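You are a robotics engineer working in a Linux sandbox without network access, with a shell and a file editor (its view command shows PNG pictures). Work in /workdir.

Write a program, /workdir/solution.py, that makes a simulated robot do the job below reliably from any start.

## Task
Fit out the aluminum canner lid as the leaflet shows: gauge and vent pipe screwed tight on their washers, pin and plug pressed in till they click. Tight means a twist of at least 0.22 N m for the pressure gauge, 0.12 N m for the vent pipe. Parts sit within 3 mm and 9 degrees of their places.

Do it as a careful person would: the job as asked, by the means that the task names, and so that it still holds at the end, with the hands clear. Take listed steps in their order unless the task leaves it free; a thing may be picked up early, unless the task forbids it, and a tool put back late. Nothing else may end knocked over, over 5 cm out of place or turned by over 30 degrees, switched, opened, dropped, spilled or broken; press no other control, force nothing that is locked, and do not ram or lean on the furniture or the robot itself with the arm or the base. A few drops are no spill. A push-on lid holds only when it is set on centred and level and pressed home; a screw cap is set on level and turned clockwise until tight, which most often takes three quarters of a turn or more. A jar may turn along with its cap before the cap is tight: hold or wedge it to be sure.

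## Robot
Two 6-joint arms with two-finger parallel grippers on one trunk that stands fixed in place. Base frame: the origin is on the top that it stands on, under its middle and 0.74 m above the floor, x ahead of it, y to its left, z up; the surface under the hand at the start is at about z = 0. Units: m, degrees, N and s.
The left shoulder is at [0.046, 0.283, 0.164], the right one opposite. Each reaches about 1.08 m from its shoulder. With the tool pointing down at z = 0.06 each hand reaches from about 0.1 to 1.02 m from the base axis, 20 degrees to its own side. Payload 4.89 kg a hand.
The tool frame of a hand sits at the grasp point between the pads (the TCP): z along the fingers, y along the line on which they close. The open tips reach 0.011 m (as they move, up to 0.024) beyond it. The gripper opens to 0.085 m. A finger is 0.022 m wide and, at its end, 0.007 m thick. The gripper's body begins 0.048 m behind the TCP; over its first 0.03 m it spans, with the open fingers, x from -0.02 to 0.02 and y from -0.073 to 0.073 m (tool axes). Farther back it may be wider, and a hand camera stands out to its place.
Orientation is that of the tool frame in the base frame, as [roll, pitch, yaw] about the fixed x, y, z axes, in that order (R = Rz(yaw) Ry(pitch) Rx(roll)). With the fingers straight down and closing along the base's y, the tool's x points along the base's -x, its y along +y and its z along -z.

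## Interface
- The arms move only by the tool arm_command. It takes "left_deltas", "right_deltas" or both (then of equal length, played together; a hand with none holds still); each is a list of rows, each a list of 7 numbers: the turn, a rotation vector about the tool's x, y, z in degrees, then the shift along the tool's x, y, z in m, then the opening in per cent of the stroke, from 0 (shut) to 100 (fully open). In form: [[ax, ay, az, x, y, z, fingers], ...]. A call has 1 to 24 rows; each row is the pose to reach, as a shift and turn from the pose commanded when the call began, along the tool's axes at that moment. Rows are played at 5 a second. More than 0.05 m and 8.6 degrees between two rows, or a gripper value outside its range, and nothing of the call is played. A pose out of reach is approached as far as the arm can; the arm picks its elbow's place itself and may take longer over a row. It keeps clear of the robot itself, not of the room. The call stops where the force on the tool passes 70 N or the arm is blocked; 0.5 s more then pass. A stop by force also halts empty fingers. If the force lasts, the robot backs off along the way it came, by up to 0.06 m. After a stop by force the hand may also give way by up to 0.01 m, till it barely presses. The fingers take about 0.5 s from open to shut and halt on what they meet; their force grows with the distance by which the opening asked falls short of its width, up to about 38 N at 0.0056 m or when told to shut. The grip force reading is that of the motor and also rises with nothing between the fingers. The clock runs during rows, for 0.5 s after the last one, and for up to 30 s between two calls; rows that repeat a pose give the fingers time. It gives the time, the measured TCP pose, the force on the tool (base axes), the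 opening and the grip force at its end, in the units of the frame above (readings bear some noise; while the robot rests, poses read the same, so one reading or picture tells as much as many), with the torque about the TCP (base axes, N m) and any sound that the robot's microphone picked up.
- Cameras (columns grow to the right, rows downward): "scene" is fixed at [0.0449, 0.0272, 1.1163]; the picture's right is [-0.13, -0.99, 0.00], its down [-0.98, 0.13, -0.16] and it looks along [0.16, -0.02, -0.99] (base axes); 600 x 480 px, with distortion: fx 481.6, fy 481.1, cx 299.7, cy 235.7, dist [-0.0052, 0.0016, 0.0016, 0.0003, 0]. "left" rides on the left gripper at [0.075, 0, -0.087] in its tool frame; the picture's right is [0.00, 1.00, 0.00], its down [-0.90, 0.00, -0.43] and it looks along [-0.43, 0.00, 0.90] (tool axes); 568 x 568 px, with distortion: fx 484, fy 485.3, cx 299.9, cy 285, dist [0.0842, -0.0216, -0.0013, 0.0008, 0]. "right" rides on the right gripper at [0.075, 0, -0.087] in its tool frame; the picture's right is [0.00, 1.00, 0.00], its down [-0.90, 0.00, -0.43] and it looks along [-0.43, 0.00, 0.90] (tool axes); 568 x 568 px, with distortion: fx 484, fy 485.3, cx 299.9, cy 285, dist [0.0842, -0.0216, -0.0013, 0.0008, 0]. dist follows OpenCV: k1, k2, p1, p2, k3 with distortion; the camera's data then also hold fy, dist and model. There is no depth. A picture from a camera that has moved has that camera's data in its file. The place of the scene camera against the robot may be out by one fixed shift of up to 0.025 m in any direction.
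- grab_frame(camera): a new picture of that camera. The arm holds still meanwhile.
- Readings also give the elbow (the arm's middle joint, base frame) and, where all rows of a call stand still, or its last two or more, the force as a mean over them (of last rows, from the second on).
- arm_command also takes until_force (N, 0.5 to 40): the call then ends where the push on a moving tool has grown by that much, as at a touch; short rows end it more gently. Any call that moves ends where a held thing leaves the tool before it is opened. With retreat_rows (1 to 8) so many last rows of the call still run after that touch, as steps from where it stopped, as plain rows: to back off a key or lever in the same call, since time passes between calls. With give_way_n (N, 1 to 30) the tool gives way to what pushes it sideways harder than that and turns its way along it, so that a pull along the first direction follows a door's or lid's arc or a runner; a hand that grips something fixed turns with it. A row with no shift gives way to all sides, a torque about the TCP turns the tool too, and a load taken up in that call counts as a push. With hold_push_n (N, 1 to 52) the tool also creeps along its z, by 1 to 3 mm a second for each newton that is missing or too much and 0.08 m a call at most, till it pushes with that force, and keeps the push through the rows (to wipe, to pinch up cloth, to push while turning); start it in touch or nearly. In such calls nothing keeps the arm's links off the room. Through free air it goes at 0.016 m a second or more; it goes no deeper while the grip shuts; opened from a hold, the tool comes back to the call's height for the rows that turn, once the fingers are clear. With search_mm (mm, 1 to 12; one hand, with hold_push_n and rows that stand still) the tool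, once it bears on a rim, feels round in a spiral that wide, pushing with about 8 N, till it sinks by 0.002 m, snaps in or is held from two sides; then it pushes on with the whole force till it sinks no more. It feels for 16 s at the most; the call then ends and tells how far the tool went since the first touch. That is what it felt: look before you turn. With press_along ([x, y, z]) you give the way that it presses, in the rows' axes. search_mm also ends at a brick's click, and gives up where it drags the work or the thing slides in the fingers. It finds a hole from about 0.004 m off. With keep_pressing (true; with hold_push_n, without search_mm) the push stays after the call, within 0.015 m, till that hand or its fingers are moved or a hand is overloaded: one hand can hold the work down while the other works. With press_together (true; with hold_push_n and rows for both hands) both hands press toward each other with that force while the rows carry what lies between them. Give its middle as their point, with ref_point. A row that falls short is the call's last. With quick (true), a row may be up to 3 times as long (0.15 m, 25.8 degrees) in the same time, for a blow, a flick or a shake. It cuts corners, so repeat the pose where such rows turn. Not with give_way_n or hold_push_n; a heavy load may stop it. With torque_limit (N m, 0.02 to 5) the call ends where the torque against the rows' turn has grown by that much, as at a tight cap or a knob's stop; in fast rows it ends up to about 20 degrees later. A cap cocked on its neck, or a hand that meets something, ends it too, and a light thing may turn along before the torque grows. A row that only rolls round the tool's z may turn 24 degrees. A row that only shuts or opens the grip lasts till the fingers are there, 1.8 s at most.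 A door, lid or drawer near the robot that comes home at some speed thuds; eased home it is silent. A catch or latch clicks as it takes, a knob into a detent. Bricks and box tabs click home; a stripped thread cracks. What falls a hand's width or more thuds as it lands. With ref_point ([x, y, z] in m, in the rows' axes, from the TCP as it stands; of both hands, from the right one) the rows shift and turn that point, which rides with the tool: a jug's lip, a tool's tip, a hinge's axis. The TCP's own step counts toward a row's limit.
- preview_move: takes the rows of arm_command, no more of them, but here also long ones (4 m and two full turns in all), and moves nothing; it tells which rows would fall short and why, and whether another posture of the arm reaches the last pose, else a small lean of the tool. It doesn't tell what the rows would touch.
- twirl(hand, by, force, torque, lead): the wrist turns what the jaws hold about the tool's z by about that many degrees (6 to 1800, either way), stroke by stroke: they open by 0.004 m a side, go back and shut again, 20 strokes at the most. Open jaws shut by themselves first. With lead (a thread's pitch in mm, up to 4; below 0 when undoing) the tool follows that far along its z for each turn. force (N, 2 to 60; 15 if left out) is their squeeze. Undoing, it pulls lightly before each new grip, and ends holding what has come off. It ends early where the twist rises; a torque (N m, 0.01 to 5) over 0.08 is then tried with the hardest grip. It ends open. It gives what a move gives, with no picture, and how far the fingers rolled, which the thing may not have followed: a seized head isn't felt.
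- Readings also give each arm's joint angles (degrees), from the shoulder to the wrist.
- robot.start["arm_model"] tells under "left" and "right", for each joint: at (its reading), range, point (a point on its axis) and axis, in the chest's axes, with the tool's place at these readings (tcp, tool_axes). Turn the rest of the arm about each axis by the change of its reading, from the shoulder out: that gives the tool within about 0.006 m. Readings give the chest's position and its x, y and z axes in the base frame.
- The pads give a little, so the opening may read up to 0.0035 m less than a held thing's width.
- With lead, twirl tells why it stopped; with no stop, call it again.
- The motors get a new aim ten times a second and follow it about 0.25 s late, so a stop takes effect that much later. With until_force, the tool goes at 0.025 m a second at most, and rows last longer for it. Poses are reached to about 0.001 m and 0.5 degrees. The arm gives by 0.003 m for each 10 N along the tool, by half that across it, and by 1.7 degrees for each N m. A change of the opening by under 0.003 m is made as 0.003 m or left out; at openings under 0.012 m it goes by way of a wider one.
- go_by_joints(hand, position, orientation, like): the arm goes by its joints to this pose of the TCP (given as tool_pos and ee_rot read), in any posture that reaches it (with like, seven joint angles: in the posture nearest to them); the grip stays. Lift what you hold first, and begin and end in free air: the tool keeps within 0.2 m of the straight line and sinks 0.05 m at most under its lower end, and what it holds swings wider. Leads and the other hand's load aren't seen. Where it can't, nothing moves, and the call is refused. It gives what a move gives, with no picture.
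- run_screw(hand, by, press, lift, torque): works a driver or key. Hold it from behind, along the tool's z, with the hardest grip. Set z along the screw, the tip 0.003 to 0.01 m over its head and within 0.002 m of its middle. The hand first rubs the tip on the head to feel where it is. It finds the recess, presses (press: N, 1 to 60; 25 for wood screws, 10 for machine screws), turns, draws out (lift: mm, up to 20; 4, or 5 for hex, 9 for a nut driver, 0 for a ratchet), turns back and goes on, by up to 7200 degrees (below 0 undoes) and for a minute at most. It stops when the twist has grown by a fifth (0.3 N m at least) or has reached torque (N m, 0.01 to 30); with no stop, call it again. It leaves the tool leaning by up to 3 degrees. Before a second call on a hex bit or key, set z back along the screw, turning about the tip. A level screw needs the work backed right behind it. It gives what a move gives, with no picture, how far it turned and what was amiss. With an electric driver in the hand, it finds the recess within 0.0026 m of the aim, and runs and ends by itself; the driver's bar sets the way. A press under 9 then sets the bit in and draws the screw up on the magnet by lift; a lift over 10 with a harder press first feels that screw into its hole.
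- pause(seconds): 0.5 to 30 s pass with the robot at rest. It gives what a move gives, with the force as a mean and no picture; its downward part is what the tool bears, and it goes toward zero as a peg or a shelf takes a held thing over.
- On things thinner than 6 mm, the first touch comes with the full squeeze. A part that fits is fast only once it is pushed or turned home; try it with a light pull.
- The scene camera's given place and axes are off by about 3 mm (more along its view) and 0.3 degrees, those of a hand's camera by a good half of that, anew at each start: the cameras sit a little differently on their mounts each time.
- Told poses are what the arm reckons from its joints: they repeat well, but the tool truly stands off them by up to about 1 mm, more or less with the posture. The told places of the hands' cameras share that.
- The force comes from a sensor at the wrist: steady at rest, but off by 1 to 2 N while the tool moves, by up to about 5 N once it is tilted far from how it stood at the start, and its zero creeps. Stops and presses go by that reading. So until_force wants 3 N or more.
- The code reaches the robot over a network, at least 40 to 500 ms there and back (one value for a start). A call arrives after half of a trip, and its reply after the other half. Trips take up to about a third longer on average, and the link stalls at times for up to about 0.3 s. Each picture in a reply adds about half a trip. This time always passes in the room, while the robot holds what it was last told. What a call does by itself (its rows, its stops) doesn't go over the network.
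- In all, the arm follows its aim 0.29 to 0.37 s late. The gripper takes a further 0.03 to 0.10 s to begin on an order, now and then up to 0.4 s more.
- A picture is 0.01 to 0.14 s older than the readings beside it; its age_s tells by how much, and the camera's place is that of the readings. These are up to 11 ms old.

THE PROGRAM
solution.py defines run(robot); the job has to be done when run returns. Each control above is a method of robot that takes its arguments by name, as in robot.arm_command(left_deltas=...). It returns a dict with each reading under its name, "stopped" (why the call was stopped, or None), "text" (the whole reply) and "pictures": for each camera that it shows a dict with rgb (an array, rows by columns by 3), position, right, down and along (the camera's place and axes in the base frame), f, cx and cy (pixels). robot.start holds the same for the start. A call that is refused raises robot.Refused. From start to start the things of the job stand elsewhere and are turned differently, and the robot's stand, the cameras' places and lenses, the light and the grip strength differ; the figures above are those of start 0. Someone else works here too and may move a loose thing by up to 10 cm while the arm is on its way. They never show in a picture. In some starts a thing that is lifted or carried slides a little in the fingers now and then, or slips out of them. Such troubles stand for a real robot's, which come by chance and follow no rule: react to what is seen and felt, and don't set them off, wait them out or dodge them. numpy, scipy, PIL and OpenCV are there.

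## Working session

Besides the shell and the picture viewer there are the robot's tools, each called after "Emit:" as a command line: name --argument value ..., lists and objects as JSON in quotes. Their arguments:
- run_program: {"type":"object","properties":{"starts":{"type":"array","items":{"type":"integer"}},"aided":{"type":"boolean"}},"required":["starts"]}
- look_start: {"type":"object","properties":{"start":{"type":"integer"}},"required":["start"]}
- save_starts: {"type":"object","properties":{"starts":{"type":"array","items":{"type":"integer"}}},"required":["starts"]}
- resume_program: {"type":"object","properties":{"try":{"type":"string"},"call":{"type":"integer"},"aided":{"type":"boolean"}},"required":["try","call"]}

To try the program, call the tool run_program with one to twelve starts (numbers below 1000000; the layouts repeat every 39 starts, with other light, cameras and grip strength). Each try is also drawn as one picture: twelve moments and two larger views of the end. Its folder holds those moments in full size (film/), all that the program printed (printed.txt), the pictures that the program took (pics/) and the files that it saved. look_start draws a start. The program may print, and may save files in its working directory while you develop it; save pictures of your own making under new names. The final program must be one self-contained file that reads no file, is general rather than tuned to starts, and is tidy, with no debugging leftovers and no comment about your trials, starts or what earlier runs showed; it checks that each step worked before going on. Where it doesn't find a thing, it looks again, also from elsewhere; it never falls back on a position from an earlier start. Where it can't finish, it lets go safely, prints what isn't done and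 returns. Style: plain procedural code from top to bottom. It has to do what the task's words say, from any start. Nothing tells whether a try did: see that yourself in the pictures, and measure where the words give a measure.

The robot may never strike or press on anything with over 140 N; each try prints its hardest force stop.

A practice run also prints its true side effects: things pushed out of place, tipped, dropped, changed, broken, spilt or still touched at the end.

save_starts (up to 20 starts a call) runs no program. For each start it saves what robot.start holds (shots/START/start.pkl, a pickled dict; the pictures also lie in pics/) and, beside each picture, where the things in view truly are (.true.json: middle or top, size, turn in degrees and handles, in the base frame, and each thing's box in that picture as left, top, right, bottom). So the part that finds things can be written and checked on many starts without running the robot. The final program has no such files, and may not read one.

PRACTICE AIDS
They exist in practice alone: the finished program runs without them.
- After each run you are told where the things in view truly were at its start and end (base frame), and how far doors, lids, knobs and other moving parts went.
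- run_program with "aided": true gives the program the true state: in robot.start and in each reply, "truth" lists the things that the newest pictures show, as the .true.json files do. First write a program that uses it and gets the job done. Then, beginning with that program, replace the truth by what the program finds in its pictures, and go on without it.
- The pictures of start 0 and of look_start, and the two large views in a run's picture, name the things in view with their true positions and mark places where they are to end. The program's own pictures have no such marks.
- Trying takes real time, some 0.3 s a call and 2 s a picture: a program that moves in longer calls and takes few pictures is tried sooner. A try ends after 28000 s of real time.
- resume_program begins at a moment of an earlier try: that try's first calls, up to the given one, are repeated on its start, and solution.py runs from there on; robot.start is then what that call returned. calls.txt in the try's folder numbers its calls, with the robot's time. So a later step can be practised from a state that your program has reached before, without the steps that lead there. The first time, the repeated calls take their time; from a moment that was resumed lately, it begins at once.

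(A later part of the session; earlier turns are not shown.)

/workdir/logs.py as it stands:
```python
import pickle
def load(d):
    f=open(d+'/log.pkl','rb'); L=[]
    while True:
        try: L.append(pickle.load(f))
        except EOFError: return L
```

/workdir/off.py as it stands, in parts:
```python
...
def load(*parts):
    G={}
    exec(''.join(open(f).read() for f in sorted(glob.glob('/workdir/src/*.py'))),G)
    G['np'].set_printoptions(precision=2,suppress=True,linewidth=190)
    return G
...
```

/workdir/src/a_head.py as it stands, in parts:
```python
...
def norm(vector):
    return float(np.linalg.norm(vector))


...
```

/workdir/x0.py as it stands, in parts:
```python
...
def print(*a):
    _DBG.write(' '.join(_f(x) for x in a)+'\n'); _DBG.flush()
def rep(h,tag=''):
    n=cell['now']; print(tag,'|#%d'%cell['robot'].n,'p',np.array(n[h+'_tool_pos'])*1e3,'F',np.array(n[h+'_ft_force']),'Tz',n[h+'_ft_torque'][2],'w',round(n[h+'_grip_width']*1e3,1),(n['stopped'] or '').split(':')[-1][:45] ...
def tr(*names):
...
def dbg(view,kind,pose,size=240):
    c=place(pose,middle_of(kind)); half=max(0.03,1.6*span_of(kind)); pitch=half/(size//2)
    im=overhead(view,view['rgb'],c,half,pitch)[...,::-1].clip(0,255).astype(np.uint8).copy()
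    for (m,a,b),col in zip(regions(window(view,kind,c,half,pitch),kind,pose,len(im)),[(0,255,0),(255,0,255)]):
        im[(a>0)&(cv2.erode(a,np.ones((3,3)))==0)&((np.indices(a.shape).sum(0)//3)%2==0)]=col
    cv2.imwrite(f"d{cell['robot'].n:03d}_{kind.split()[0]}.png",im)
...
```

```bash
cd /workdir; grep -E "=====|SETBACK|CRASH|FAILED|Error" runs/029*/dbg.txt | cut -c6-150
```

```text
029_start1/dbg.txt:===== plug 0 # 60 t 149.9 wall 297 cpu 14
029_start1/dbg.txt:===== pin 0 # 95 t 225.6 wall 456 cpu 17
029_start1/dbg.txt:SETBACK the pin does not go in
029_start1/dbg.txt:===== pin 1 # 155 t 318.2 wall 690 cpu 19
029_start1/dbg.txt:===== blue washer 0 # 201 t 394.6 wall 827 cpu 21
029_start1/dbg.txt:===== red washer 0 # 229 t 457.2 wall 940 cpu 23
029_start1/dbg.txt:===== vent 0 # 254 t 504.7 wall 1051 cpu 25
029_start1/dbg.txt:===== gauge 0 # 307 t 701.1 wall 1447 cpu 29
029_start1/dbg.txt:===== regulator 0 # 382 t 879.4 wall 1810 cpu 33
029_start1/dbg.txt:===== ring 1 0 # 407 t 943.1 wall 1904 cpu 36
029_start1/dbg.txt:===== ring 2 0 # 429 t 989.4 wall 1989 cpu 40
029_start1/dbg.txt:SETBACK the seat of the ring 2 is not to be seen
029_start1/dbg.txt:===== ring 2 1 # 466 t 1090.1 wall 2215 cpu 46
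029_start1/dbg.txt:SETBACK the lid is not to be found
029_start1/dbg.txt:FAILED ring 2
029_start1/dbg.txt:===== end # 505 t 1184.2 wall 2393 cpu 53
029_start3/dbg.txt:===== plug 0 # 62 t 146.9 wall 292 cpu 13
029_start3/dbg.txt:===== pin 0 # 91 t 200.1 wall 409 cpu 16
029_start3/dbg.txt:SETBACK the pin does not go in
029_start3/dbg.txt:===== pin 1 # 153 t 296.1 wall 655 cpu 19
029_start3/dbg.txt:===== blue washer 0 # 215 t 389.9 wall 835 cpu 21
029_start3/dbg.txt:===== red washer 0 # 241 t 435.0 wall 928 cpu 24
029_start3/dbg.txt:===== vent 0 # 266 t 477.5 wall 1001 cpu 25
029_start3/dbg.txt:===== gauge 0 # 322 t 672.4 wall 1395 cpu 29
029_start3/dbg.txt:SETBACK the gauge cannot be reached
029_start3/dbg.txt:===== gauge 1 # 326 t 680.6 wall 1411 cpu 32
029_start3/dbg.txt:SETBACK the gauge cannot be reached
029_start3/dbg.txt:FAILED gauge
029_start3/dbg.txt:===== regulator 0 # 330 t 689.4 wall 1427 cpu 34
029_start3/dbg.txt:===== ring 1 0 # 351 t 730.4 wall 1508 cpu 37
029_start3/dbg.txt:===== ring 2 0 # 374 t 774.8 wall 1590 cpu 40
029_start3/dbg.txt:SETBACK the left arm did not get there: it fell short
029_start3/dbg.txt:===== ring 2 1 # 381 t 803.8 wall 1622 cpu 41
029_start3/dbg.txt:SETBACK the left arm did not get there: it fell short
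029_start3/dbg.txt:FAILED ring 2
029_start3/dbg.txt:===== end # 382 t 804.9 wall 1624 cpu 41
029_start6/dbg.txt:===== plug 0 # 61 t 147.9 wall 278 cpu 10
029_start6/dbg.txt:===== pin 0 # 95 t 222.1 wall 428 cpu 13
029_start6/dbg.txt:SETBACK the pin does not go in
029_start6/dbg.txt:===== pin 1 # 154 t 310.3 wall 655 cpu 15
029_start6/dbg.txt:SETBACK the pin does not go in
029_start6/dbg.txt:FAILED pin
029_start6/dbg.txt:===== blue washer 0 # 223 t 422.2 wall 865 cpu 17
029_start6/dbg.txt:===== red washer 0 # 269 t 517.9 wall 1069 cpu 20
029_start6/dbg.txt:===== vent 0 # 294 t 561.1 wall 1177 cpu 22
029_start6/dbg.txt:===== gauge 0 # 351 t 766.0 wall 1558 cpu 26
029_start6/dbg.txt:===== regulator 0 # 440 t 987.4 wall 1946 cpu 31
029_start6/dbg.txt:SETBACK the right arm did not get there: it fell short
029_start6/dbg.txt:===== regulator 1 # 441 t 992.2 wall 1951 cpu 32
029_start6/dbg.txt:SETBACK the right arm did not get there: it fell short
029_start6/dbg.txt:FAILED regulator
029_start6/dbg.txt:===== end # 442 t 994.0 wall 1953 cpu 32
029_start7/dbg.txt:===== plug 0 # 61 t 142.9 wall 289 cpu 14
029_start7/dbg.txt:===== pin 0 # 92 t 197.4 wall 413 cpu 17
029_start7/dbg.txt:===== blue washer 0 # 130 t 273.1 wall 585 cpu 20
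029_start7/dbg.txt:===== red washer 0 # 155 t 316.4 wall 701 cpu 22
029_start7/dbg.txt:===== vent 0 # 179 t 356.6 wall 763 cpu 24
029_start7/dbg.txt:===== gauge 0 # 235 t 571.8 wall 1161 cpu 28
029_start7/dbg.txt:SETBACK the seat of the gauge is not to be seen
029_start7/dbg.txt:===== gauge 1 # 301 t 707.7 wall 1404 cpu 34
029_start7/dbg.txt:SETBACK the seat of the gauge is not to be seen
029_start7/dbg.txt:FAILED gauge
029_start7/dbg.txt:===== regulator 0 # 345 t 813.5 wall 1607 cpu 40
029_start7/dbg.txt:===== ring 1 0 # 374 t 872.8 wall 1702 cpu 43
029_start7/dbg.txt:===== ring 2 0 # 400 t 936.1 wall 1800 cpu 47
029_start7/dbg.txt:===== end # 423 t 981.8 wall 1886 cpu 51
```

```bash
cd /workdir && cat > sec.sh <<'E'
#!/bin/bash
# sec.sh run pattern [maxlines] : prints the debug sections whose header matches
awk -v p="$2" '/^=====/{on=($0 ~ p)} on' runs/$1*/dbg.txt | cut -c1-${4:-150} | head -${3:-60}
E
chmod +x sec.sh; ./sec.sh 029_start1 "plug" 22; ./sec.sh 029_start1 "pin 0" 24;  ./sec.sh 029_start1 "pin 1" 44 | tail -32
```

```text
===== plug 0 # 60 t 149.9 wall 297 cpu 14
  inspect plug 0.87 0.87 [328.0 -470.9 10.0] [0.0 0.0 0.0] 0 0.0
     true-belief [-0.0 -0.1 0.0] tilt 0 0 yaw -159.0 0
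  pick plug right 0.87 [-0.1 0.1 0.0] lean 0 open 0.034 worth 2.11
     true-belief [0.1 -0.1 0.0] tilt 0 0 yaw -159.0 0
  at [-0.2 -0.2  0.3] |#72 p [327.7 -471.1 34.1] F [0.1 0.5 0.6] Tz 0.0 w 34.3  
  gripped |#73 p [327.7 -471.1 34.2] F [-0.4 0.3 0.3] Tz -0.01 w 21.1  
     inhand gripped (tool) [-0.1 0.4 0.4] tilt 0 0 z [0.0 20.0]
     inhand lifted (tool) [0.2 -0.4 0.2] tilt 0 0 z [60.0 80.0]
  peek [12.4 15.7 30.0]
  hole [-0.3 -0.3 0.0]
     touch 11.2 push [-1.1 -1.1 2.7] moved -0.1
  insert 0 0 short 7.2 |#82 p [273.2 -14.6 62.1] F [-0.6 0.6 0.5] Tz 0.01 w 22.1  
     inhand  (tool) [-0.2 -0.8 0.3] tilt 3 0 z [27.0 49.0]
    press |#83 p [273.2 -14.6 62.1] F [-1.3 0.1 3.1] Tz 0.02 w 22.1  
    press |#84 p [273.2 -14.6 62.0] F [-1.8 -0.7 5.8] Tz 0.01 w 22.1  
    press |#85 p [273.2 -14.7 61.0] F [-2.7 -1.3 9.7] Tz 0.01 w 22.1  
    press |#86 p [273.2 -14.6 60.9] F [-2.8 -1.8 11.3] Tz 0.01 w 22.1  
    press |#87 p [273.3 -14.6 59.6] F [-3.4 -2.6 14.4] Tz 0.01 w 22.1  
    press |#88 p [273.3 -14.6 59.3] F [-3.8 -2.8 16.2] Tz 0.03 w 22.1  
    press |#89 p [273.3 -14.5 59.0] F [-4.4 -3.5 18.5] Tz 0.02 w 22.1  
    press |#90 p [273.3 -14.4 58.6] F [-5.0 -4.0 20.9] Tz 0.03 w 22.1  
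===== pin 0 # 95 t 225.6 wall 456 cpu 17
  inspect pin 0.87 0.87 [462.9 196.2 8.5] [0.0 0.1 -0.2] 90 2.6
     true-belief [0.1 -0.2 0.5] tilt 90 90 yaw -65.0 -155
  pick pin right 0.88 [-0.1 0.3 0.0] lean 10 open 0.029 worth 0.19
     true-belief [0.2 -0.5 0.5] tilt 90 90 yaw -65.0 -155
  at [ 0.5  0.2 -0.3] |#104 p [456.6 211.2 27.8] F [-0.6 0.3 -0.5] Tz 0.02 w 29.5  
  gripped |#105 p [456.5 211.2 28.0] F [-0.7 0.5 0.2] Tz 0.02 w 16.8  
     inhand gripped (tool) [-1.0 0.4 -0.4] tilt 90 90 z [0.0 17.0]
     inhand lifted (tool) [-0.4 0.1 0.3] tilt 90 90 z [60.0 77.0]
  peek [0.0 0.0 50.0]
  hole [0.1 0.6 0.0]
     touch 14.3 push [-0.8 -0.2 4.3] moved 0.7
  insert 0 0 short 10.3 |#115 p [427.3 -53.8 55.7] F [-0.4 -0.8 3.2] Tz -0.03 w 16.8  
     inhand  (tool) [-0.7 -0.3 -0.2] tilt 3 0 z [27.0 52.0]
     touch 13.7 push [-0.5 0.2 4.6] moved 0.3
  insert 2 0 short 9.7 |#120 p [427.8 -55.2 55.4] F [-0.3 -0.5 3.1] Tz -0.07 w 16.8  
     inhand  (tool) [-0.4 0.3 -0.1] tilt 2 0 z [27.0 52.0]
     touch 16.6 push [-1.6 -1.1 4.4] moved 0.2
  insert -2 0 short 12.6 |#125 p [426.7 -52.8 58.4] F [-0.6 -1.2 2.9] Tz -0.17 w 16.8  
     inhand  (tool) [-0.4 -0.2 0.7] tilt 2 0 z [30.0 55.0]
     touch 16.2 push [-1.1 -3.7 4.5] moved 1.0
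  insert 0 1.5 short 12.2 |#130 p [429.1 -53.3 58.5] F [-0.4 -1.9 2.4] Tz -0.06 w 16.8  
     inhand  (tool) [-0.3 0.1 0.2] tilt 1 0 z [29.0 55.0]
     touch 16.4 push [1.5 0.4 2.5] moved 0.6
===== pin 1 # 155 t 318.2 wall 690 cpu 19
     touch 3.3 push [-0.8 -0.1 2.7] moved 0.0
  inspect pin 0.9 0.9 [425.9 -450.6 8.5] [0.0 0.0 0.1] 90 0.3
     true-belief [0.1 -0.4 0.5] tilt 90 90 yaw 175.0 175
  pick pin right 0.88 [0.0 -0.1 0.0] lean 10 open 0.029 worth 0.15
     true-belief [0.1 -0.3 0.5] tilt 90 90 yaw 175.0 175
  at [-0.3  0.2 -0.1] |#171 p [427.1 -434.5 28.0] F [-1.4 0.4 0.5] Tz 0.03 w 29.3  
  gripped |#172 p [427.0 -434.5 28.0] F [-1.0 0.6 0.6] Tz 0.02 w 16.8  
     inhand gripped (tool) [-0.6 0.5 -0.5] tilt 90 90 z [0.0 17.0]
     inhand lifted (tool) [-0.5 0.1 0.4] tilt 90 90 z [60.0 77.0]
  peek [0.0 0.0 50.0]
  hole [0.2 -0.3 0.0]
     touch 14.7 push [0.0 -0.9 2.7] moved 0.9
  insert 0 0 short 10.7 |#182 p [427.5 -54.6 56.4] F [-0.6 -0.6 2.6] Tz -0.04 w 16.8  
     inhand  (tool) [-0.4 0.5 -0.7] tilt 1 0 z [28.0 53.0]
     touch 14.5 push [-0.3 -0.6 2.0] moved 0.6
     touch 12.1 push [-0.4 -1.2 4.2] moved 0.0
  insert 2 0 short 8.1 |#189 p [427.7 -55.9 54.3] F [-0.8 -0.9 3.6] Tz -0.14 w 16.8  
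     inhand  (tool) [-0.3 0.6 0.4] tilt 5 0 z [25.0 52.0]
    press |#190 p [427.7 -55.9 54.2] F [-0.8 -1.2 7.9] Tz -0.09 w 16.8  
    press |#191 p [427.8 -56.0 53.7] F [-1.3 -1.3 11.8] Tz -0.08 w 16.8  
    press |#192 p [428.2 -56.0 51.6] F [-1.9 -1.2 10.7] Tz -0.14 w 16.8  
    press |#193 p [427.9 -56.0 50.7] F [-2.8 -0.8 13.5] Tz -0.14 w 16.8  
    press |#194 p [428.1 -55.8 50.0] F [-3.2 -1.5 19.3] Tz -0.13 w 16.8  
    press |#195 p [428.1 -55.9 49.5] F [-3.3 -1.7 22.9] Tz -0.06 w 16.8  
    press |#196 p [428.1 -56.0 48.7] F [-3.7 -1.9 27.5] Tz -0.04 w 16.8  
    press |#197 p [427.9 -55.8 45.8] F [-3.3 -1.7 20.4] Tz -0.09 w 16.8  {'heard': 'snap'}
     TRUE lock pin [421.0 -37.0 30.0] yaw -73.0 tilt 4 [17.0 43.0]
   seat [420.3 -36.0 30.5]
```

```bash
cd /workdir && grep -h -B1 "^   seat" runs/029*/dbg.txt | grep -v "^--" | paste - - | cut -c1-150; ./sec.sh 029_start1 "washer" 60 | grep -v "true-belief"
```

```text
     TRUE safety plug [274.0 -15.0 31.0] yaw -63.0 tilt 2 [21.0 42.0]	   seat [273.5 -14.4 30.0]
     TRUE lock pin [421.0 -37.0 30.0] yaw -73.0 tilt 4 [17.0 43.0]	   seat [420.3 -36.0 30.5]
     TRUE blue washer [353.0 18.0 32.0] yaw 34.0 tilt 0 [30.0 33.0]	   seat [353.6 18.6 30.0]
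     TRUE red washer [341.0 -71.0 32.0] yaw -125.0 tilt 0 [30.0 33.0]	   seat [340.1 -70.5 30.0]
     TRUE vent pipe [352.0 18.0 46.0] yaw 125.0 tilt 0 [22.0 71.0]	   seat [353.3 18.5 33.0]
     TRUE pressure gauge [340.0 -71.0 63.0] yaw 35.0 tilt 0 [22.0 103.0]	   seat [340.1 -70.5 33.0]
     TRUE weight regulator [352.0 18.0 72.0] yaw 34.0 tilt 0 [49.0 96.0]	   seat [351.9 18.6 50.0]
     TRUE weight ring [353.0 18.0 58.0] yaw -81.0 tilt 0 [53.0 63.0]	   seat [351.7 18.9 54.0]
     TRUE safety plug [173.0 48.0 31.0] yaw 111.0 tilt 1 [21.0 41.0]	   seat [172.9 47.8 30.0]
     TRUE lock pin [319.0 29.0 31.0] yaw -100.0 tilt 1 [18.0 43.0]	   seat [319.9 29.9 30.5]
     TRUE blue washer [251.0 82.0 32.0] yaw -110.0 tilt 0 [30.0 33.0]	   seat [251.9 81.8 30.0]
     TRUE red washer [261.0 -223.0 28.0] yaw -80.0 tilt 0 [26.0 29.0]	   seat [240.3 -7.2 30.0]
     TRUE vent pipe [251.0 82.0 46.0] yaw -133.0 tilt 0 [22.0 71.0]	   seat [251.4 82.1 33.0]
     TRUE weight regulator [252.0 82.0 72.0] yaw 21.0 tilt 0 [49.0 96.0]	   seat [251.0 82.1 50.0]
     TRUE weight ring [251.0 81.0 58.0] yaw 24.0 tilt 0 [53.0 63.0]	   seat [250.9 80.3 54.0]
     TRUE safety plug [361.0 -71.0 32.0] yaw -48.0 tilt 0 [22.0 42.0]	   seat [360.5 -71.0 30.0]
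     TRUE blue washer [286.0 -113.0 32.0] yaw -133.0 tilt 0 [30.0 33.0]	   seat [286.4 -114.0 30.0]
     TRUE red washer [287.0 -24.0 32.0] yaw -117.0 tilt 0 [30.0 33.0]	   seat [287.2 -23.8 30.0]
     TRUE vent pipe [285.0 -115.0 46.0] yaw -97.0 tilt 0 [22.0 71.0]	   seat [285.8 -113.8 33.0]
     TRUE pressure gauge [286.0 -23.0 63.0] yaw -154.0 tilt 0 [22.0 103.0]	   seat [287.2 -23.8 33.0]
     TRUE safety plug [251.0 -93.0 31.0] yaw -156.0 tilt 0 [21.0 41.0]	   seat [251.0 -93.2 30.0]
     TRUE lock pin [399.0 -108.0 30.0] yaw 69.0 tilt 1 [17.0 43.0]	   seat [398.3 -108.3 30.5]
     TRUE blue washer [329.0 -57.0 32.0] yaw -32.0 tilt 0 [30.0 33.0]	   seat [328.9 -56.8 30.0]
     TRUE red washer [410.0 -451.0 28.0] yaw -104.0 tilt 0 [26.0 29.0]	   seat [320.1 -146.2 30.0]
     TRUE vent pipe [329.0 -57.0 46.0] yaw -137.0 tilt 0 [22.0 71.0]	   seat [329.2 -56.7 33.0]
     TRUE weight regulator [328.0 -57.0 72.0] yaw -175.0 tilt 0 [49.0 96.0]	   seat [328.0 -56.9 50.0]
     TRUE weight ring [328.0 -58.0 58.0] yaw 127.0 tilt 0 [53.0 63.0]	   seat [327.4 -58.4 54.0]
     TRUE weight ring [328.0 -58.0 58.0] yaw 130.0 tilt 1 [52.0 64.0]	   seat [327.2 -59.1 64.0]
===== blue washer 0 # 201 t 394.6 wall 827 cpu 21
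  inspect blue washer 0.79 0.82 [301.2 -336.4 27.5] [0.1 -0.1 -0.9] 0 0.0
  pick blue washer left 0.83 [0.3 0.4 0.0] lean 0 open 0.032 worth 1.91
     touch 2.7 push [0.1 -0.6 2.5] moved 0.1
  at [ 0.5 -0.5 -1.3] |#216 p [302.0 -336.5 48.9] F [-0.7 -0.3 0.3] Tz 0.0 w 32.4  
  gripped |#217 p [302.1 -336.7 49.8] F [0.0 -0.5 1.9] Tz 0.01 w 19.2  
     inhand gripped (tool) [-0.4 0.2 0.1] tilt 0 0 z [26.0 29.0]
     inhand lifted (tool) [-1.2 0.3 -0.7] tilt 0 0 z [86.0 89.0]
  peek [15.7 -12.4 30.0]
  hole [-0.0 0.1 0.0]
     touch 6.1 push [-0.4 0.6 4.7] moved 0.3
  insert 0 0 short 2.1 |#226 p [352.9 18.1 56.0] F [-0.5 0.2 -0.1] Tz 0.0 w 19.2  {'stops so far': '1, the hardest at 70 N'}
     inhand  (tool) [-1.0 0.5 0.3] tilt 0 0 z [32.0 35.0]
     TRUE blue washer [353.0 18.0 32.0] yaw 34.0 tilt 0 [30.0 33.0]
   seat [353.6 18.6 30.0]
===== red washer 0 # 229 t 457.2 wall 940 cpu 23
  inspect red washer 0.82 0.86 [347.2 -311.5 27.5] [-0.2 -0.2 -1.2] 0 0.0
  pick red washer left 0.85 [-0.4 0.0 0.0] lean 0 open 0.038 worth 1.85
     touch 2.2 push [-0.8 -0.2 2.2] moved 0.0
  at [-0.3  0.1 -1.8] |#241 p [346.5 -311.4 48.0] F [-0.8 -0.1 -0.3] Tz 0.01 w 38.4  {'stops so far': '1, the hardest at 70 N'}
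  gripped |#242 p [346.7 -311.8 49.3] F [-0.5 -0.5 2.5] Tz 0.0 w 24.7  {'stops so far': '1, the hardest at 70 N'}
     inhand gripped (tool) [-0.2 -0.3 -0.0] tilt 0 0 z [26.0 29.0]
     inhand lifted (tool) [-0.5 -0.6 -0.2] tilt 0 0 z [87.0 90.0]
  peek [11.9 -16.1 30.0]
  hole [-0.2 -0.1 0.0]
     touch 5.5 push [-0.5 -0.2 2.1] moved 0.0
  insert 0 0 short 1.5 |#251 p [340.3 -70.5 55.3] F [-1.0 0.1 -0.3] Tz 0.01 w 24.7  {'stops so far': '1, the hardest at 70 N'}
     inhand  (tool) [-0.8 0.3 -0.0] tilt 0 0 z [32.0 35.0]
     TRUE red washer [341.0 -71.0 32.0] yaw -125.0 tilt 0 [30.0 33.0]
   seat [340.1 -70.5 30.0]
```

```bash
cd /workdir && ./sec.sh 029_start1 "vent|gauge" 130 | grep -v "true-belief" | cut -c1-135
```

```text
===== vent 0 # 254 t 504.7 wall 1051 cpu 25
  inspect vent 0.8 0.81 [510.2 205.4 9.3] [-0.1 0.0 -0.6] 90 1.2
  pick vent left 0.79 [-0.6 0.1 0.0] lean 10 open 0.019 worth 0.67
  at [ 0.3 -0.   0.2] |#262 p [501.8 191.1 29.3] F [-1.2 -0.4 -0.6] Tz 0.01 w 18.5  {'stops so far': '1, the hardest at 70 N'}
  gripped |#263 p [501.8 191.1 29.4] F [-1.0 -0.4 -0.5] Tz 0.0 w 6.7  {'stops so far': '1, the hardest at 70 N'}
     inhand gripped (tool) [-0.4 0.2 0.7] tilt 90 90 z [0.0 17.0]
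     inhand lifted (tool) [-0.6 -0.2 0.5] tilt 90 90 z [60.0 77.0]
  peek [49.5 85.7 30.0]
  hole [-0.0 -0.2 0.0]
     touch 15.2 push [0.6 0.0 -0.7] moved 1.4
     touch 4.5 push [2.1 -0.7 4.6] moved -0.1
  insert 0 0 short 0.5 |#275 p [348.7 205.0 48.7] F [2.3 -0.6 3.0] Tz -0.02 w 6.7  {'stops so far': '1, the hardest at 70 N'}
     inhand  (tool) [-0.1 0.2 0.6] tilt 1 0 z [7.0 56.0]
  inspect vent 0.71 0.73 [328.3 200.4 31.5] [-0.1 -0.2 -0.9] 0 0.0
  pick vent right 0.73 [-0.8 -1.2 0.0] lean 0 open 0.029 worth 2.27
  at [ 0.1  0.4 -0.1] |#289 p [327.6 199.6 43.9] F [-0.8 1.0 1.3] Tz 0.01 w 29.3  {'stops so far': '1, the hardest at 70 N'}
  gripped |#293 p [327.8 199.5 44.2] F [-1.6 1.2 1.4] Tz 0.0 w 17.5  {'stops so far': '1, the hardest at 70 N'}
     inhand gripped (tool) [-1.2 -0.4 -0.3] tilt 0 0 z [7.0 56.0]
     inhand lifted (tool) [-1.0 -0.5 -0.4] tilt 0 0 z [67.0 116.0]
  peek [16.1 11.9 30.0]
  guide blue washer 0.61 [-0.1 -0.9 0.0]
     touch 6.9 push [-0.8 -0.7 3.6] moved 0.0
  insert 0 0 short 2.9 |#302 p [352.9 18.3 61.9] F [-0.8 1.2 -1.6] Tz 0.0 w 17.3  {'stops so far': '1, the hardest at 70 N'}
     inhand  (tool) [-0.7 -0.9 0.4] tilt 0 0 z [25.0 74.0]
  twirl |#303 p [353.0 18.6 60.7] F [-1.3 0.2 0.9] Tz 0.02 w 25.9  {'stops so far': '1, the hardest at 70 N', 'fingers rolled': 900.0, 
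     TRUE aluminum lid [346.0 -29.0 16.0] yaw 172.0 tilt 0 [0.0 32.0]
     TRUE vent pipe [353.0 18.0 47.0] yaw 96.0 tilt 0 [23.0 72.0]
  twirl |#304 p [351.9 18.4 59.5] F [-1.1 1.2 0.9] Tz 0.02 w 25.9 the twist at the wrist rose to the torque ask {'stops so far': '1, th
     TRUE aluminum lid [345.0 -29.0 16.0] yaw 172.0 tilt 0 [0.0 32.0]
     TRUE vent pipe [352.0 18.0 46.0] yaw 125.0 tilt 0 [22.0 71.0]
     TRUE vent pipe [352.0 18.0 46.0] yaw 125.0 tilt 0 [22.0 71.0]
   seat [353.3 18.5 33.0]
===== gauge 0 # 307 t 701.1 wall 1447 cpu 29
  inspect gauge 0.85 0.88 [282.2 299.3 11.7] [0.4 0.0 -1.8] 90 1.6
  pick gauge right 0.9 [-0.1 -0.8 0.0] lean 40 open 0.066 worth 0.32
  at [ 0.2  0.3 -0.1] |#316 p [276.1 281.1 24.0] F [-0.6 0.2 3.1] Tz -0.03 w 66.0  {'stops so far': '1, the hardest at 70 N'}
  gripped |#317 p [276.1 281.1 24.3] F [-0.4 0.8 4.0] Tz 0.0 w 54.7  {'stops so far': '1, the hardest at 70 N'}
     inhand gripped (tool) [1.1 0.3 0.8] tilt 90 90 z [0.0 23.0]
     inhand lifted (tool) [1.3 0.3 1.2] tilt 90 90 z [60.0 83.0]
  peek [0.0 0.0 30.0]
  hole [-2.0 -0.3 0.0]
     touch 17.1 push [-0.3 -0.1 0.2] moved 1.6
     touch 6.9 push [-2.1 0.4 3.7] moved -0.0
  insert 0 0 short 2.9 |#329 p [379.2 191.5 69.1] F [-1.3 0.2 3.1] Tz 0.06 w 54.7  {'stops so far': '1, the hardest at 70 N'}
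     inhand  (tool) [0.6 -0.9 3.0] tilt 2 0 z [6.0 90.0]
  inspect gauge 0.8 0.82 [391.5 201.1 47.5] [-0.1 -0.4 1.5] 0 1.0
  pick gauge right 0.97 [-1.3 0.3 0.0] lean 0 open 0.035 worth 2.8
  at [-0.1  0.2  0.4] |#340 p [390.1 201.6 83.9] F [-1.2 1.0 0.9] Tz 0.04 w 35.3  {'stops so far': '1, the hardest at 70 N'}
  gripped |#341 p [390.0 201.3 84.2] F [-1.1 -0.2 3.2] Tz 0.02 w 22.8  {'stops so far': '1, the hardest at 70 N'}
     inhand gripped (tool) [0.9 -0.4 0.2] tilt 0 0 z [7.0 88.0]
     inhand lifted (tool) [1.9 -0.1 0.9] tilt 1 0 z [66.0 148.0]
  peek [16.1 11.9 30.0]
  guide red washer 0.75 [-0.2 -0.5 0.0]
     touch 7.8 push [-1.6 -0.7 4.9] moved 0.0
  insert 0 0 short 3.8 |#350 p [340.0 -70.8 102.3] F [-1.9 0.6 0.9] Tz 0.07 w 22.8  {'stops so far': '1, the hardest at 70 N'}
     inhand  (tool) [0.9 -0.9 0.3] tilt 0 0 z [25.0 106.0]
  stroke 162 j 159.7 |#351 p [338.4 -71.4 101.6] F [-5.2 -3.9 0.1] Tz 0.06 w 22.8  {'stops so far': '1, the hardest at 70 N'}
     TRUE aluminum lid [345.0 -30.0 16.0] yaw 172.0 tilt 0 [0.0 32.0]
     TRUE pressure gauge [339.0 -71.0 65.0] yaw -126.0 tilt 0 [24.0 106.0]
  stroke 180 j 160.1 |#355 p [339.0 -71.4 101.4] F [-3.8 -2.1 0.6] Tz 0.07 w 22.8  {'stops so far': '1, the hardest at 70 N'}
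     TRUE aluminum lid [345.0 -29.0 16.0] yaw 172.0 tilt 0 [0.0 32.0]
     TRUE pressure gauge [340.0 -71.0 65.0] yaw 54.0 tilt 0 [24.0 105.0]
  stroke 180 j 160.0 |#359 p [338.8 -70.2 101.3] F [-4.5 1.4 0.5] Tz 0.0 w 23.3  {'stops so far': '1, the hardest at 70 N'}
     TRUE aluminum lid [346.0 -29.0 16.0] yaw 172.0 tilt 0 [0.0 32.0]
     TRUE pressure gauge [339.0 -70.0 64.0] yaw -126.0 tilt 0 [24.0 105.0]
  stroke 180 j 159.9 |#363 p [339.8 -70.8 101.4] F [-1.2 0.0 0.7] Tz 0.01 w 22.8  {'stops so far': '1, the hardest at 70 N'}
     TRUE aluminum lid [346.0 -29.0 16.0] yaw 172.0 tilt 0 [0.0 32.0]
     TRUE pressure gauge [340.0 -71.0 64.0] yaw 54.0 tilt 0 [23.0 104.0]
  stroke 180 j 159.8 |#367 p [339.0 -70.3 101.7] F [-5.1 0.4 0.4] Tz 0.07 w 23.3  {'stops so far': '1, the hardest at 70 N'}
     TRUE aluminum lid [346.0 -29.0 16.0] yaw 172.0 tilt 0 [0.0 32.0]
     TRUE pressure gauge [339.0 -70.0 63.0] yaw -126.0 tilt 0 [23.0 104.0]
  stroke 180 j 159.8 |#371 p [339.9 -70.9 101.6] F [-2.4 -3.7 0.8] Tz 0.07 w 22.8  {'stops so far': '1, the hardest at 70 N'}
     TRUE aluminum lid [346.0 -29.0 16.0] yaw 172.0 tilt 0 [0.0 32.0]
     TRUE pressure gauge [340.0 -71.0 63.0] yaw 54.0 tilt 0 [22.0 103.0]
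  stroke 180 j -7.8 |#375 p [339.9 -70.9 102.2] F [-0.1 0.9 1.1] Tz -0.19 w 22.8  the torque grew by the amount asked; the com {'stops 
     TRUE aluminum lid [345.0 -29.0 16.0] yaw 172.0 tilt 0 [0.0 32.0]
     TRUE pressure gauge [340.0 -71.0 63.0] yaw 42.0 tilt 0 [22.0 103.0]
    tighten |#376 p [339.8 -70.9 102.2] F [-0.2 0.8 0.7] Tz 0.07 w 23.3  {'stops so far': '1, the hardest at 70 N'}
     TRUE pressure gauge [340.0 -71.0 63.0] yaw 40.0 tilt 0 [22.0 103.0]
    tighten |#377 p [339.8 -70.9 102.2] F [0.7 1.8 0.6] Tz 0.22 w 23.3  {'stops so far': '1, the hardest at 70 N'}
     TRUE pressure gauge [340.0 -71.0 63.0] yaw 38.0 tilt 0 [22.0 103.0]
    tighten |#378 p [339.8 -70.9 102.2] F [0.5 2.2 0.3] Tz 0.35 w 23.3  {'stops so far': '1, the hardest at 70 N'}
     TRUE pressure gauge [340.0 -71.0 63.0] yaw 37.0 tilt 0 [22.0 103.0]
    tighten |#379 p [339.8 -70.9 102.2] F [0.3 1.9 0.1] Tz 0.43 w 23.3  {'stops so far': '1, the hardest at 70 N'}
     TRUE pressure gauge [340.0 -71.0 63.0] yaw 35.0 tilt 0 [22.0 103.0]
     TRUE pressure gauge [340.0 -71.0 63.0] yaw 35.0 tilt 0 [22.0 103.0]
   seat [340.1 -70.5 33.0]
```

```bash
cd /workdir && sed -i "s/and 'joints allow' not in k}/and 'joints allow' not in k and k!='stops so far'}/" x0.py; ./sec.sh 029_start3 "red washer" 20;  ./sec.sh 029_start7 "red washer" 20; ./sec.sh 029_start6 "blue washer" 50 | cut -c1-130; grep -n "70 N" runs/029_start*/calls.txt | head -3
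```

```text
===== red washer 0 # 241 t 435.0 wall 928 cpu 24
  inspect red washer 0.84 0.86 [261.5 -223.1 27.5] [-0.1 -0.1 -0.7] 0 0.0
     true-belief [-0.5 0.1 0.5] tilt 0 0 yaw -80.0 0
  pick red washer left 0.85 [-0.5 0.0 0.0] lean 0 open 0.038 worth 1.95
     true-belief [-0.0 0.1 0.5] tilt 0 0 yaw -80.0 11
     touch 3.3 push [-0.9 0.0 2.5] moved 0.1
  at [ 0.1 -0.1 -0.7] |#253 p [261.1 -223.2 49.1] F [0.1 -0.1 1.1] Tz 0.02 w 37.9  {'stops so far': '3, the hardest at 70 N'}
  gripped |#254 p [261.2 -223.2 50.2] F [-0.2 -0.2 3.3] Tz 0.02 w 25.2  {'stops so far': '3, the hardest at 70 N'}
     inhand gripped (tool) [0.2 0.2 0.9] tilt 0 0 z [26.0 29.0]
     inhand lifted (tool) [-0.2 -0.1 59.3] tilt 0 0 z [26.0 29.0]
  peek [12.3 -15.8 30.0]
  hole [-0.5 0.3 0.0]
     touch 6.4 push [-1.2 0.0 2.9] moved -0.1
  insert 0 0 short 2.4 |#263 p [240.3 -7.5 56.3] F [0.0 0.0 0.8] Tz 0.02 w 25.2  {'stops so far': '3, the hardest at 70 N'}
     inhand  (tool) [-182.2 -116.8 6.7] tilt 0 1 z [26.0 29.0]
     TRUE red washer [261.0 -223.0 28.0] yaw -80.0 tilt 0 [26.0 29.0]
   seat [240.3 -7.2 30.0]
===== red washer 0 # 155 t 316.4 wall 701 cpu 22
  inspect red washer 0.79 0.83 [409.6 -450.9 27.5] [0.3 -0.0 -1.2] 0 0.0
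     true-belief [0.4 -0.1 0.5] tilt 0 0 yaw -102.0 0
  pick red washer right 0.85 [-0.3 0.4 0.0] lean 0 open 0.038 worth 1.82
     true-belief [0.7 -0.5 0.5] tilt 0 0 yaw -102.0 167
     touch 2.9 push [-0.5 -0.2 2.4] moved 0.0
  at [ 0.4 -0.  -1.1] |#166 p [409.7 -450.5 48.7] F [0.6 0.0 0.4] Tz 0.02 w 38.0  
  gripped |#167 p [409.6 -450.4 49.6] F [-0.8 1.2 3.8] Tz 0.0 w 25.2  
     inhand gripped (tool) [-0.6 -0.3 0.3] tilt 0 0 z [26.0 29.0]
     inhand lifted (tool) [-0.8 -0.2 59.1] tilt 0 0 z [26.0 29.0]
  peek [18.2 8.2 30.0]
  hole [0.4 0.1 0.0]
     touch 6.0 push [-1.9 -0.3 3.6] moved -0.1
  insert 0 0 short 2.0 |#176 p [320.3 -146.2 55.9] F [-0.4 0.3 0.6] Tz 0.0 w 25.2  
     inhand  (tool) [42.2 -314.8 7.0] tilt 0 0 z [26.0 29.0]
     TRUE red washer [410.0 -451.0 28.0] yaw -104.0 tilt 0 [26.0 29.0]
   seat [320.1 -146.2 30.0]
===== blue washer 0 # 223 t 422.2 wall 865 cpu 17
     touch 3.2 push [-1.3 -2.0 5.8] moved -0.1
  inspect blue washer 0.78 0.81 [224.5 -297.2 27.5] [0.0 -0.3 -0.9] 0 0.0
     true-belief [-0.5 -0.8 0.5] tilt 0 0 yaw -86.0 0
  pick blue washer left 0.82 [-0.1 -0.0 0.0] lean 0 open 0.032 worth 1.99
     true-belief [-0.4 -0.8 0.5] tilt 0 0 yaw -86.0 3
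     touch 2.8 push [-0.1 -0.3 2.1] moved 0.0
  at [ 0.2 -0.  -1.1] |#246 p [224.6 -297.2 49.1] F [-0.1 -0.2 1.0] Tz 0.01 w 32.5  
  gripped |#247 p [224.7 -297.4 49.7] F [0.1 -0.6 3.2] Tz 0.02 w 19.2  
     inhand gripped (tool) [0.5 -0.7 0.0] tilt 0 0 z [26.0 29.0]
     inhand lifted (tool) [0.4 -0.2 -0.7] tilt 0 0 z [86.0 89.0]
  peek [9.7 -17.5 30.0]
  hole [0.4 0.8 0.0]
     touch 6.1 push [-0.6 -0.7 1.3] moved 0.0
     touch 5.9 push [-1.0 -0.4 -0.1] moved -0.0
     touch 6.1 push [-0.6 0.5 1.7] moved 0.1
     touch 6.4 push [0.0 0.4 0.9] moved 0.3
     touch 6.9 push [-0.4 -0.1 0.3] moved 0.9
     touch 5.7 push [-0.6 0.5 2.6] moved 0.1
  insert 0 0 short 1.7 |#266 p [285.6 -113.0 58.7] F [0.1 -0.6 3.0] Tz -0.01 w 19.2  the force on the tool passed its limit at 70 
     inhand  (tool) [0.3 -0.6 0.0] tilt 0 0 z [34.0 37.0]
     TRUE blue washer [286.0 -113.0 32.0] yaw -133.0 tilt 0 [30.0 33.0]
   seat [286.4 -114.0 30.0]
```

```bash
cd /workdir && cat > stops.py <<'E'
import sys,glob,logs,numpy as np
np.set_printoptions(precision=1,suppress=True,linewidth=200)
for d in sorted(glob.glob('runs/'+sys.argv[1]+'*')):
    L=logs.load(d); last=None
    for i,(n,k,r) in enumerate(L):
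        s=r.get('stopped') or ''
        odd=s and 'changed by as much' not in s and 'torque grew' not in s and 'twist at the wrist' not in s
        heard=r.get('heard')
        if odd or (heard and heard!='snap') or 'out of reach' in r.get('text',''):
            h=k.get('hand') or ('left' if 'left_deltas' in k else 'right')
            print(d[5:],i,n[:5],h,len(k.get(h+'_deltas',[])),r['time'],np.array(r[h+'_tool_pos'])*1e3,r[h+'_ee_rot'],'w',round(r[h+'_grip_width']*1e3,1),heard or '',s[:110])
E
python3 stops.py 029
```

```text
029_start1 224 arm_c left 6 451.3 [353.1  18.2  56.3] [179.8, -0.1, 141.3] w 19.2  stopped in row 6 (left hand): the force on the tool passed its limit at 70 N (the readings are from after the 
029_start3 227 arm_c left 2 416.1 [ 209.9 -232.4   50.4] [-180.0, 0.0, 170.9] w 19.2  stopped in row 2 (left hand): the held thing left the tool; the commanded pose is now the measured one
029_start3 234 arm_c left 7 427.3 [251.5  81.9  56.8] [-180.0, 0.2, 143.0] w 19.2  stopped in row 5 (left hand): the force on the tool passed its limit at 70 N (the readings are from after the 
029_start3 235 arm_c left 2 428.2 [251.4  81.7  58.7] [-179.9, 0.3, 142.9] w 19.2  stopped in row 2 (left hand): the force on the tool passed its limit at 70 N (the readings are from after the 
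029_start3 237 arm_c left 2 430.5 [251.3  82.   56.5] [179.9, 0.0, 143.0] w 19.2  stopped in row 2 (left hand): the force on the tool passed its limit at 70 N (the readings are from after the 
029_start3 381 arm_c left 17 803.8 [249.6 376.9 106.9] [-180.0, 0.1, 45.0] w 85.2  
029_start3 382 arm_c left 4 804.9 [249.6 376.9 106.8] [-180.0, 0.1, 45.0] w 84.7  
029_start6 254 arm_c left 7 499.2 [ 285.6 -113.9   56.2] [180.0, -0.1, 119.2] w 19.2  stopped in row 6 (left hand): the force on the tool passed its limit at 70 N (the readings are from after the 
029_start6 255 arm_c left 2 500.6 [ 285.6 -113.9   56.2] [180.0, -0.1, 119.1] w 19.2  stopped in row 2 (left hand): the force on the tool passed its limit at 70 N (the readings are from after the 
029_start6 257 arm_c left 2 503.1 [ 285.2 -113.    56. ] [180.0, -0.1, 119.2] w 19.2  stopped in row 2 (left hand): the force on the tool passed its limit at 70 N (the readings are from after the 
029_start6 258 arm_c left 4 504.2 [ 285.2 -113.1   56.2] [180.0, -0.1, 119.1] w 19.2  stopped in row 3 (left hand): the force on the tool passed its limit at 70 N (the readings are from after the 
029_start6 259 arm_c left 2 506.0 [ 285.2 -113.1   56.1] [180.0, -0.1, 119.1] w 19.2  stopped in row 2 (left hand): the force on the tool passed its limit at 70 N (the readings are from after the 
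029_start6 261 arm_c left 2 508.8 [ 285.6 -112.5   56.2] [-180.0, -0.1, 119.2] w 19.2  stopped in row 2 (left hand): the force on the tool passed its limit at 70 N (the readings are from after the 
029_start6 262 arm_c left 4 510.3 [ 285.3 -112.4   57. ] [179.9, -0.3, 119.2] w 19.2  stopped in row 4 (left hand): the force on the tool passed its limit at 70 N (the readings are from after the 
029_start6 263 arm_c left 2 511.2 [ 285.8 -113.1   56.1] [180.0, -0.1, 119.1] w 19.2  stopped in row 2 (left hand): the force on the tool passed its limit at 70 N (the readings are from after the 
029_start6 265 arm_c left 2 513.3 [ 285.7 -112.8   55.7] [-179.9, -0.1, 119.1] w 19.2  stopped in row 2 (left hand): the force on the tool passed its limit at 70 N (the readings are from after the 
029_start6 266 arm_c left 2 514.2 [ 285.6 -113.    58.7] [179.9, 0.0, 119.2] w 19.2  stopped in row 2 (left hand): the force on the tool passed its limit at 70 N (the readings are from after the 
```

```bash
cd /workdir && cat > t20.py <<'E'
import sys,glob,logs,numpy as np
np.set_printoptions(precision=1,suppress=True,linewidth=200)
for d in sorted(glob.glob('runs/0[0-2]*')):
    try: L=logs.load(d)
    except Exception: continue
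    prev={}
    for i,(n,k,r) in enumerate(L):
        if n!='arm_command': continue
        h='left' if 'left_deltas' in k else 'right'
        op=k[h+'_deltas'][-1][6]*0.85
        p=np.array(r[h+'_tool_pos'])
        near=[t for t in r.get('truth') or [] if t['name'] in('red washer','blue washer') and np.linalg.norm(np.array(t['centre'])-p)<0.03]
        if near and op<prev.get(h,0)-1:
            nx=L[min(i+1,len(L)-1)][2]
            t2=[t for t in nx.get('truth') or [] if t['name']==near[0]['name']]
            print(d[5:],i,near[0]['name'],'ask',round(op,1),'w',round(r[h+'_grip_width']*1e3,1),'gf',r[h+'_gripper_force'],near[0]['size'],'| next w',round(nx[h+'_grip_width']*1e3,1),'gf',nx[h+'_gripper_force'],t2 and (t2[0]['centre'][2],t2[0]['tilt']))
        prev[h]=op
E
python3 t20.py
```

```text
022_start1 15 blue washer ask 18.5 w 19.2 gf 1.8 [0.02, 0.019, 0.003] | next w 19.2 gf 1.9 (0.088, 1)
022_start1 34 red washer ask 24.5 w 25.2 gf 1.3 [0.026, 0.025, 0.003] | next w 24.7 gf 0.3 (0.088, 0)
025_start1 11 blue washer ask 18.5 w 19.2 gf 2.5 [0.02, 0.019, 0.003] | next w 19.2 gf 2.3 (0.088, 0)
026_start1 11 red washer ask 24.5 w 24.7 gf 0.8 [0.026, 0.025, 0.003] | next w 24.7 gf 1.3 (0.088, 0)
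027_start1 11 blue washer ask 18.5 w 19.2 gf 2.2 [0.02, 0.019, 0.003] | next w 19.2 gf 1.5 (0.088, 0)
029_start1 217 blue washer ask 18.5 w 19.2 gf 2.3 [0.02, 0.019, 0.003] | next w 19.2 gf 2.5 (0.088, 0)
029_start1 242 red washer ask 24.5 w 24.7 gf 1.0 [0.026, 0.025, 0.003] | next w 24.7 gf 0.7 (0.088, 0)
029_start3 227 blue washer ask 18.5 w 19.2 gf 1.9 [0.02, 0.019, 0.003] | next w 19.2 gf 2.3 (0.087, 0)
029_start3 254 red washer ask 24.5 w 25.2 gf 0.4 [0.026, 0.025, 0.003] | next w 25.2 gf 0.1 (0.028, 0)
029_start6 247 blue washer ask 18.5 w 19.2 gf 2.6 [0.02, 0.019, 0.003] | next w 19.2 gf 3.3 (0.088, 0)
029_start6 282 red washer ask 24.5 w 24.9 gf 2.2 [0.026, 0.025, 0.003] | next w 24.9 gf 2.3 (0.087, 0)
029_start7 143 blue washer ask 18.5 w 19.2 gf 0.0 [0.02, 0.019, 0.003] | next w 19.2 gf 0.2 (0.087, 0)
029_start7 167 red washer ask 24.5 w 25.2 gf 0.1 [0.026, 0.025, 0.003] | next w 24.8 gf 0.1 (0.028, 0)
```

```bash
cd /workdir && python3 - <<'E'
import logs,numpy as np
for d,idx in (('runs/029_start3',(380,381,382)),('runs/029_start6',(439,440,441,442))):
    L=logs.load(d)
    for i in idx:
        n,k,r=L[i]; h='left' if 'left_deltas' in k else 'right'
        print(d,i,n,h,len(k.get(h+'_deltas',[])),r.get(h+'_tool_pos'),r.get(h+'_ee_rot'),r.get(h+'_joint angles'),r.get('stopped'))
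        print('    ',[l[:420] for l in r['text'].split('\n') if not l.startswith(('left_','right_','chest','time','truth')) and 'truth' not in l][:3])
E
./sec.sh 029_start1 "regulator|ring" 75 | grep -v "inhand\|gripped\|  at " | cut -c1-130
```

```text
runs/029_start3 380 arm_command left 24 [0.282, 0.566, 0.3667] [-179.9, -0.3, 105.6] [-63.3, -35.9, 0.0, 111.1, 75.3, 90.3, -137.7] None
     ["left joints allow a turn about the tool's z of: [30.0, -310.0]", 'stops so far: 3, the hardest at 70 N']
runs/029_start3 381 arm_command left 17 [0.2496, 0.3769, 0.1069] [-180.0, 0.1, 45.0] [-30.8, -54.5, 0.0, 153.6, 99.0, 90.0, -165.8] None
     ["left hand out of reach, approached as far as the arm can: row 16 (row 16: the arm would meet the robot's body; short by 0.009 m and 0.0 degrees)", "left joints allow a turn about the tool's z of: [10.0, -30.0]", 'stops so far: 3, the hardest at 70 N']
runs/029_start3 382 arm_command left 4 [0.2496, 0.3769, 0.1068] [-180.0, 0.1, 45.0] [-30.8, -54.5, 0.0, 153.6, 99.0, 90.0, -165.8] None
     ["left hand out of reach, approached as far as the arm can: row 1 (row 1: the arm would meet the robot's body; short by 0.005 m and 0.0 degrees)", "left joints allow a turn about the tool's z of: [10.0, -30.0]", 'stops so far: 3, the hardest at 70 N']
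runs/029_start6 439 arm_command right 7 [0.2864, -0.0228, 0.1616] [179.9, 0.1, -155.6] [43.2, -1.2, 0.0, 119.5, 118.4, 89.9, 18.8] None
     ["right joints allow a turn about the tool's z of: [150.0, -190.0]", 'stops so far: 10, the hardest at 70 N']
runs/029_start6 440 grab_frame right 0 None None None None
     ['taken']
runs/029_start6 441 arm_command right 17 [0.3731, -0.3284, 0.1163] [-180.0, -0.1, 106.3] [-8.0, -18.4, 0.0, 140.6, 122.2, 89.9, 65.7] None
     ["right joints allow a turn about the tool's z of: [110.0, -240.0]", 'stops so far: 10, the hardest at 70 N']
runs/029_start6 442 arm_command right 4 [0.3734, -0.3283, 0.1162] [-180.0, -0.1, 106.3] [-7.9, -18.3, 0.0, 140.6, 122.2, 90.0, 65.8] None
     ["right joints allow a turn about the tool's z of: [110.0, -240.0]", 'stops so far: 10, the hardest at 70 N']
===== regulator 0 # 382 t 879.4 wall 1810 cpu 33
  inspect regulator 0.76 0.76 [212.4 -231.5 23.5] [-0.1 -0.0 0.0] 0 0.0
     true-belief [-0.4 -0.5 0.5] tilt 0 0 yaw 7.0 0
  pick regulator left 0.78 [-0.3 0.3 0.0] lean 0 open 0.032 worth 2.35
     true-belief [-0.1 -0.7 0.5] tilt 0 0 yaw 7.0 0
  peek [15.7 -12.4 30.0]
  guide vent 0.54 [-1.4 0.1 0.0]
     true-belief [0.1 -0.6 -0.5] tilt 0 0 yaw 125.0 172
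     touch 3.6 push [0.3 0.3 3.9] moved 0.0
  insert 0 0 short -0.4 |#404 p [352.2 18.4 80.0] F [-1.0 -0.2 -0.6] Tz 0.01 w 19.7  {'stops so far': '1, the hardest at 70 N'}
     TRUE weight regulator [352.0 18.0 72.0] yaw 34.0 tilt 0 [49.0 96.0]
   seat [351.9 18.6 50.0]
===== ring 1 0 # 407 t 943.1 wall 1904 cpu 36
  inspect ring 1 0.91 0.91 [537.6 335.9 5.0] [-0.0 -0.1 -0.6] 0 0.0
     true-belief [0.4 0.1 0.0] tilt 0 0 yaw -38.0 0
  pick ring 1 left 0.91 [-0.2 -0.2 0.0] lean 0 open 0.052 worth 2.26
     true-belief [0.7 0.4 0.0] tilt 0 0 yaw -38.0 0
  peek [31.3 -24.9 30.0]
  guide regulator 0.8 [-0.2 0.3 0.0]
     true-belief [0.3 -0.9 -1.5] tilt 0 0 yaw 34.0 172
     touch 2.9 push [-0.5 0.0 3.4] moved -0.0
  insert 0 0 short -1.1 |#426 p [355.1 15.9 76.9] F [-1.7 -0.6 -0.6] Tz 0.01 w 38.9  {'stops so far': '1, the hardest at 70 N'}
     TRUE weight ring [176.0 260.0 5.0] yaw -41.0 tilt 0 [0.0 10.0]
     TRUE weight ring [353.0 18.0 58.0] yaw -81.0 tilt 0 [53.0 63.0]
   seat [351.7 18.9 54.0]
===== ring 2 0 # 429 t 989.4 wall 1989 cpu 40
  inspect ring 2 0.91 0.91 [176.2 260.3 5.0] [0.1 -0.0 -0.0] 0 0.0
     true-belief [-0.2 -0.3 0.0] tilt 0 0 yaw -41.0 0
  pick ring 2 right 0.9 [-0.6 0.0 0.0] lean 0 open 0.052 worth 2.29
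     true-belief [0.3 -0.3 0.0] tilt 0 0 yaw -41.0 0
  peek [32.1 23.8 30.0]
  guide regulator 0.85 [3.5 -1.3 0.0]
     true-belief [-3.2 0.4 -1.5] tilt 0 0 yaw 34.0 172
  find_lid [] None
  find_lid ['pin', 'plug'] [0.5 -0.3 0.0]
  peek [31.9 24.1 30.0]
  guide regulator 0.84 [3.3 -1.0 0.0]
     true-belief [-3.0 0.3 -1.5] tilt 0 0 yaw 34.0 172
  find_lid [] None
  find_lid ['pin', 'plug'] [-0.2 -0.0 0.0]
  peek [31.8 24.2 30.0]
  guide regulator 0.85 [3.9 -1.5 0.0]
     true-belief [-3.2 0.9 -1.5] tilt 0 0 yaw 34.0 172
  find_lid [] None
  find_lid ['pin', 'plug'] [0.1 0.3 0.0]
SETBACK the seat of the ring 2 is not to be seen
===== ring 2 1 # 466 t 1090.1 wall 2215 cpu 46
     touch 2.4 push [0.6 -0.4 3.4] moved 0.0
  inspect ring 2 0.91 0.91 [299.6 350.5 5.0] [0.1 0.1 -0.1] 0 0.0
     true-belief [1.4 -0.5 0.0] tilt 0 0 yaw -48.0 0
  pick ring 2 right 0.91 [0.0 -0.1 0.0] lean 0 open 0.052 worth 2.18
     true-belief [1.4 -0.4 0.0] tilt 0 0 yaw -48.0 0
  peek [31.9 24.1 30.0]
  guide regulator 0.85 [3.1 -1.4 0.0]
     true-belief [-2.8 0.5 -1.5] tilt 0 0 yaw 34.0 172
  find_lid [] None
  find_lid ['pin', 'plug'] [-0.1 0.3 0.0]
```

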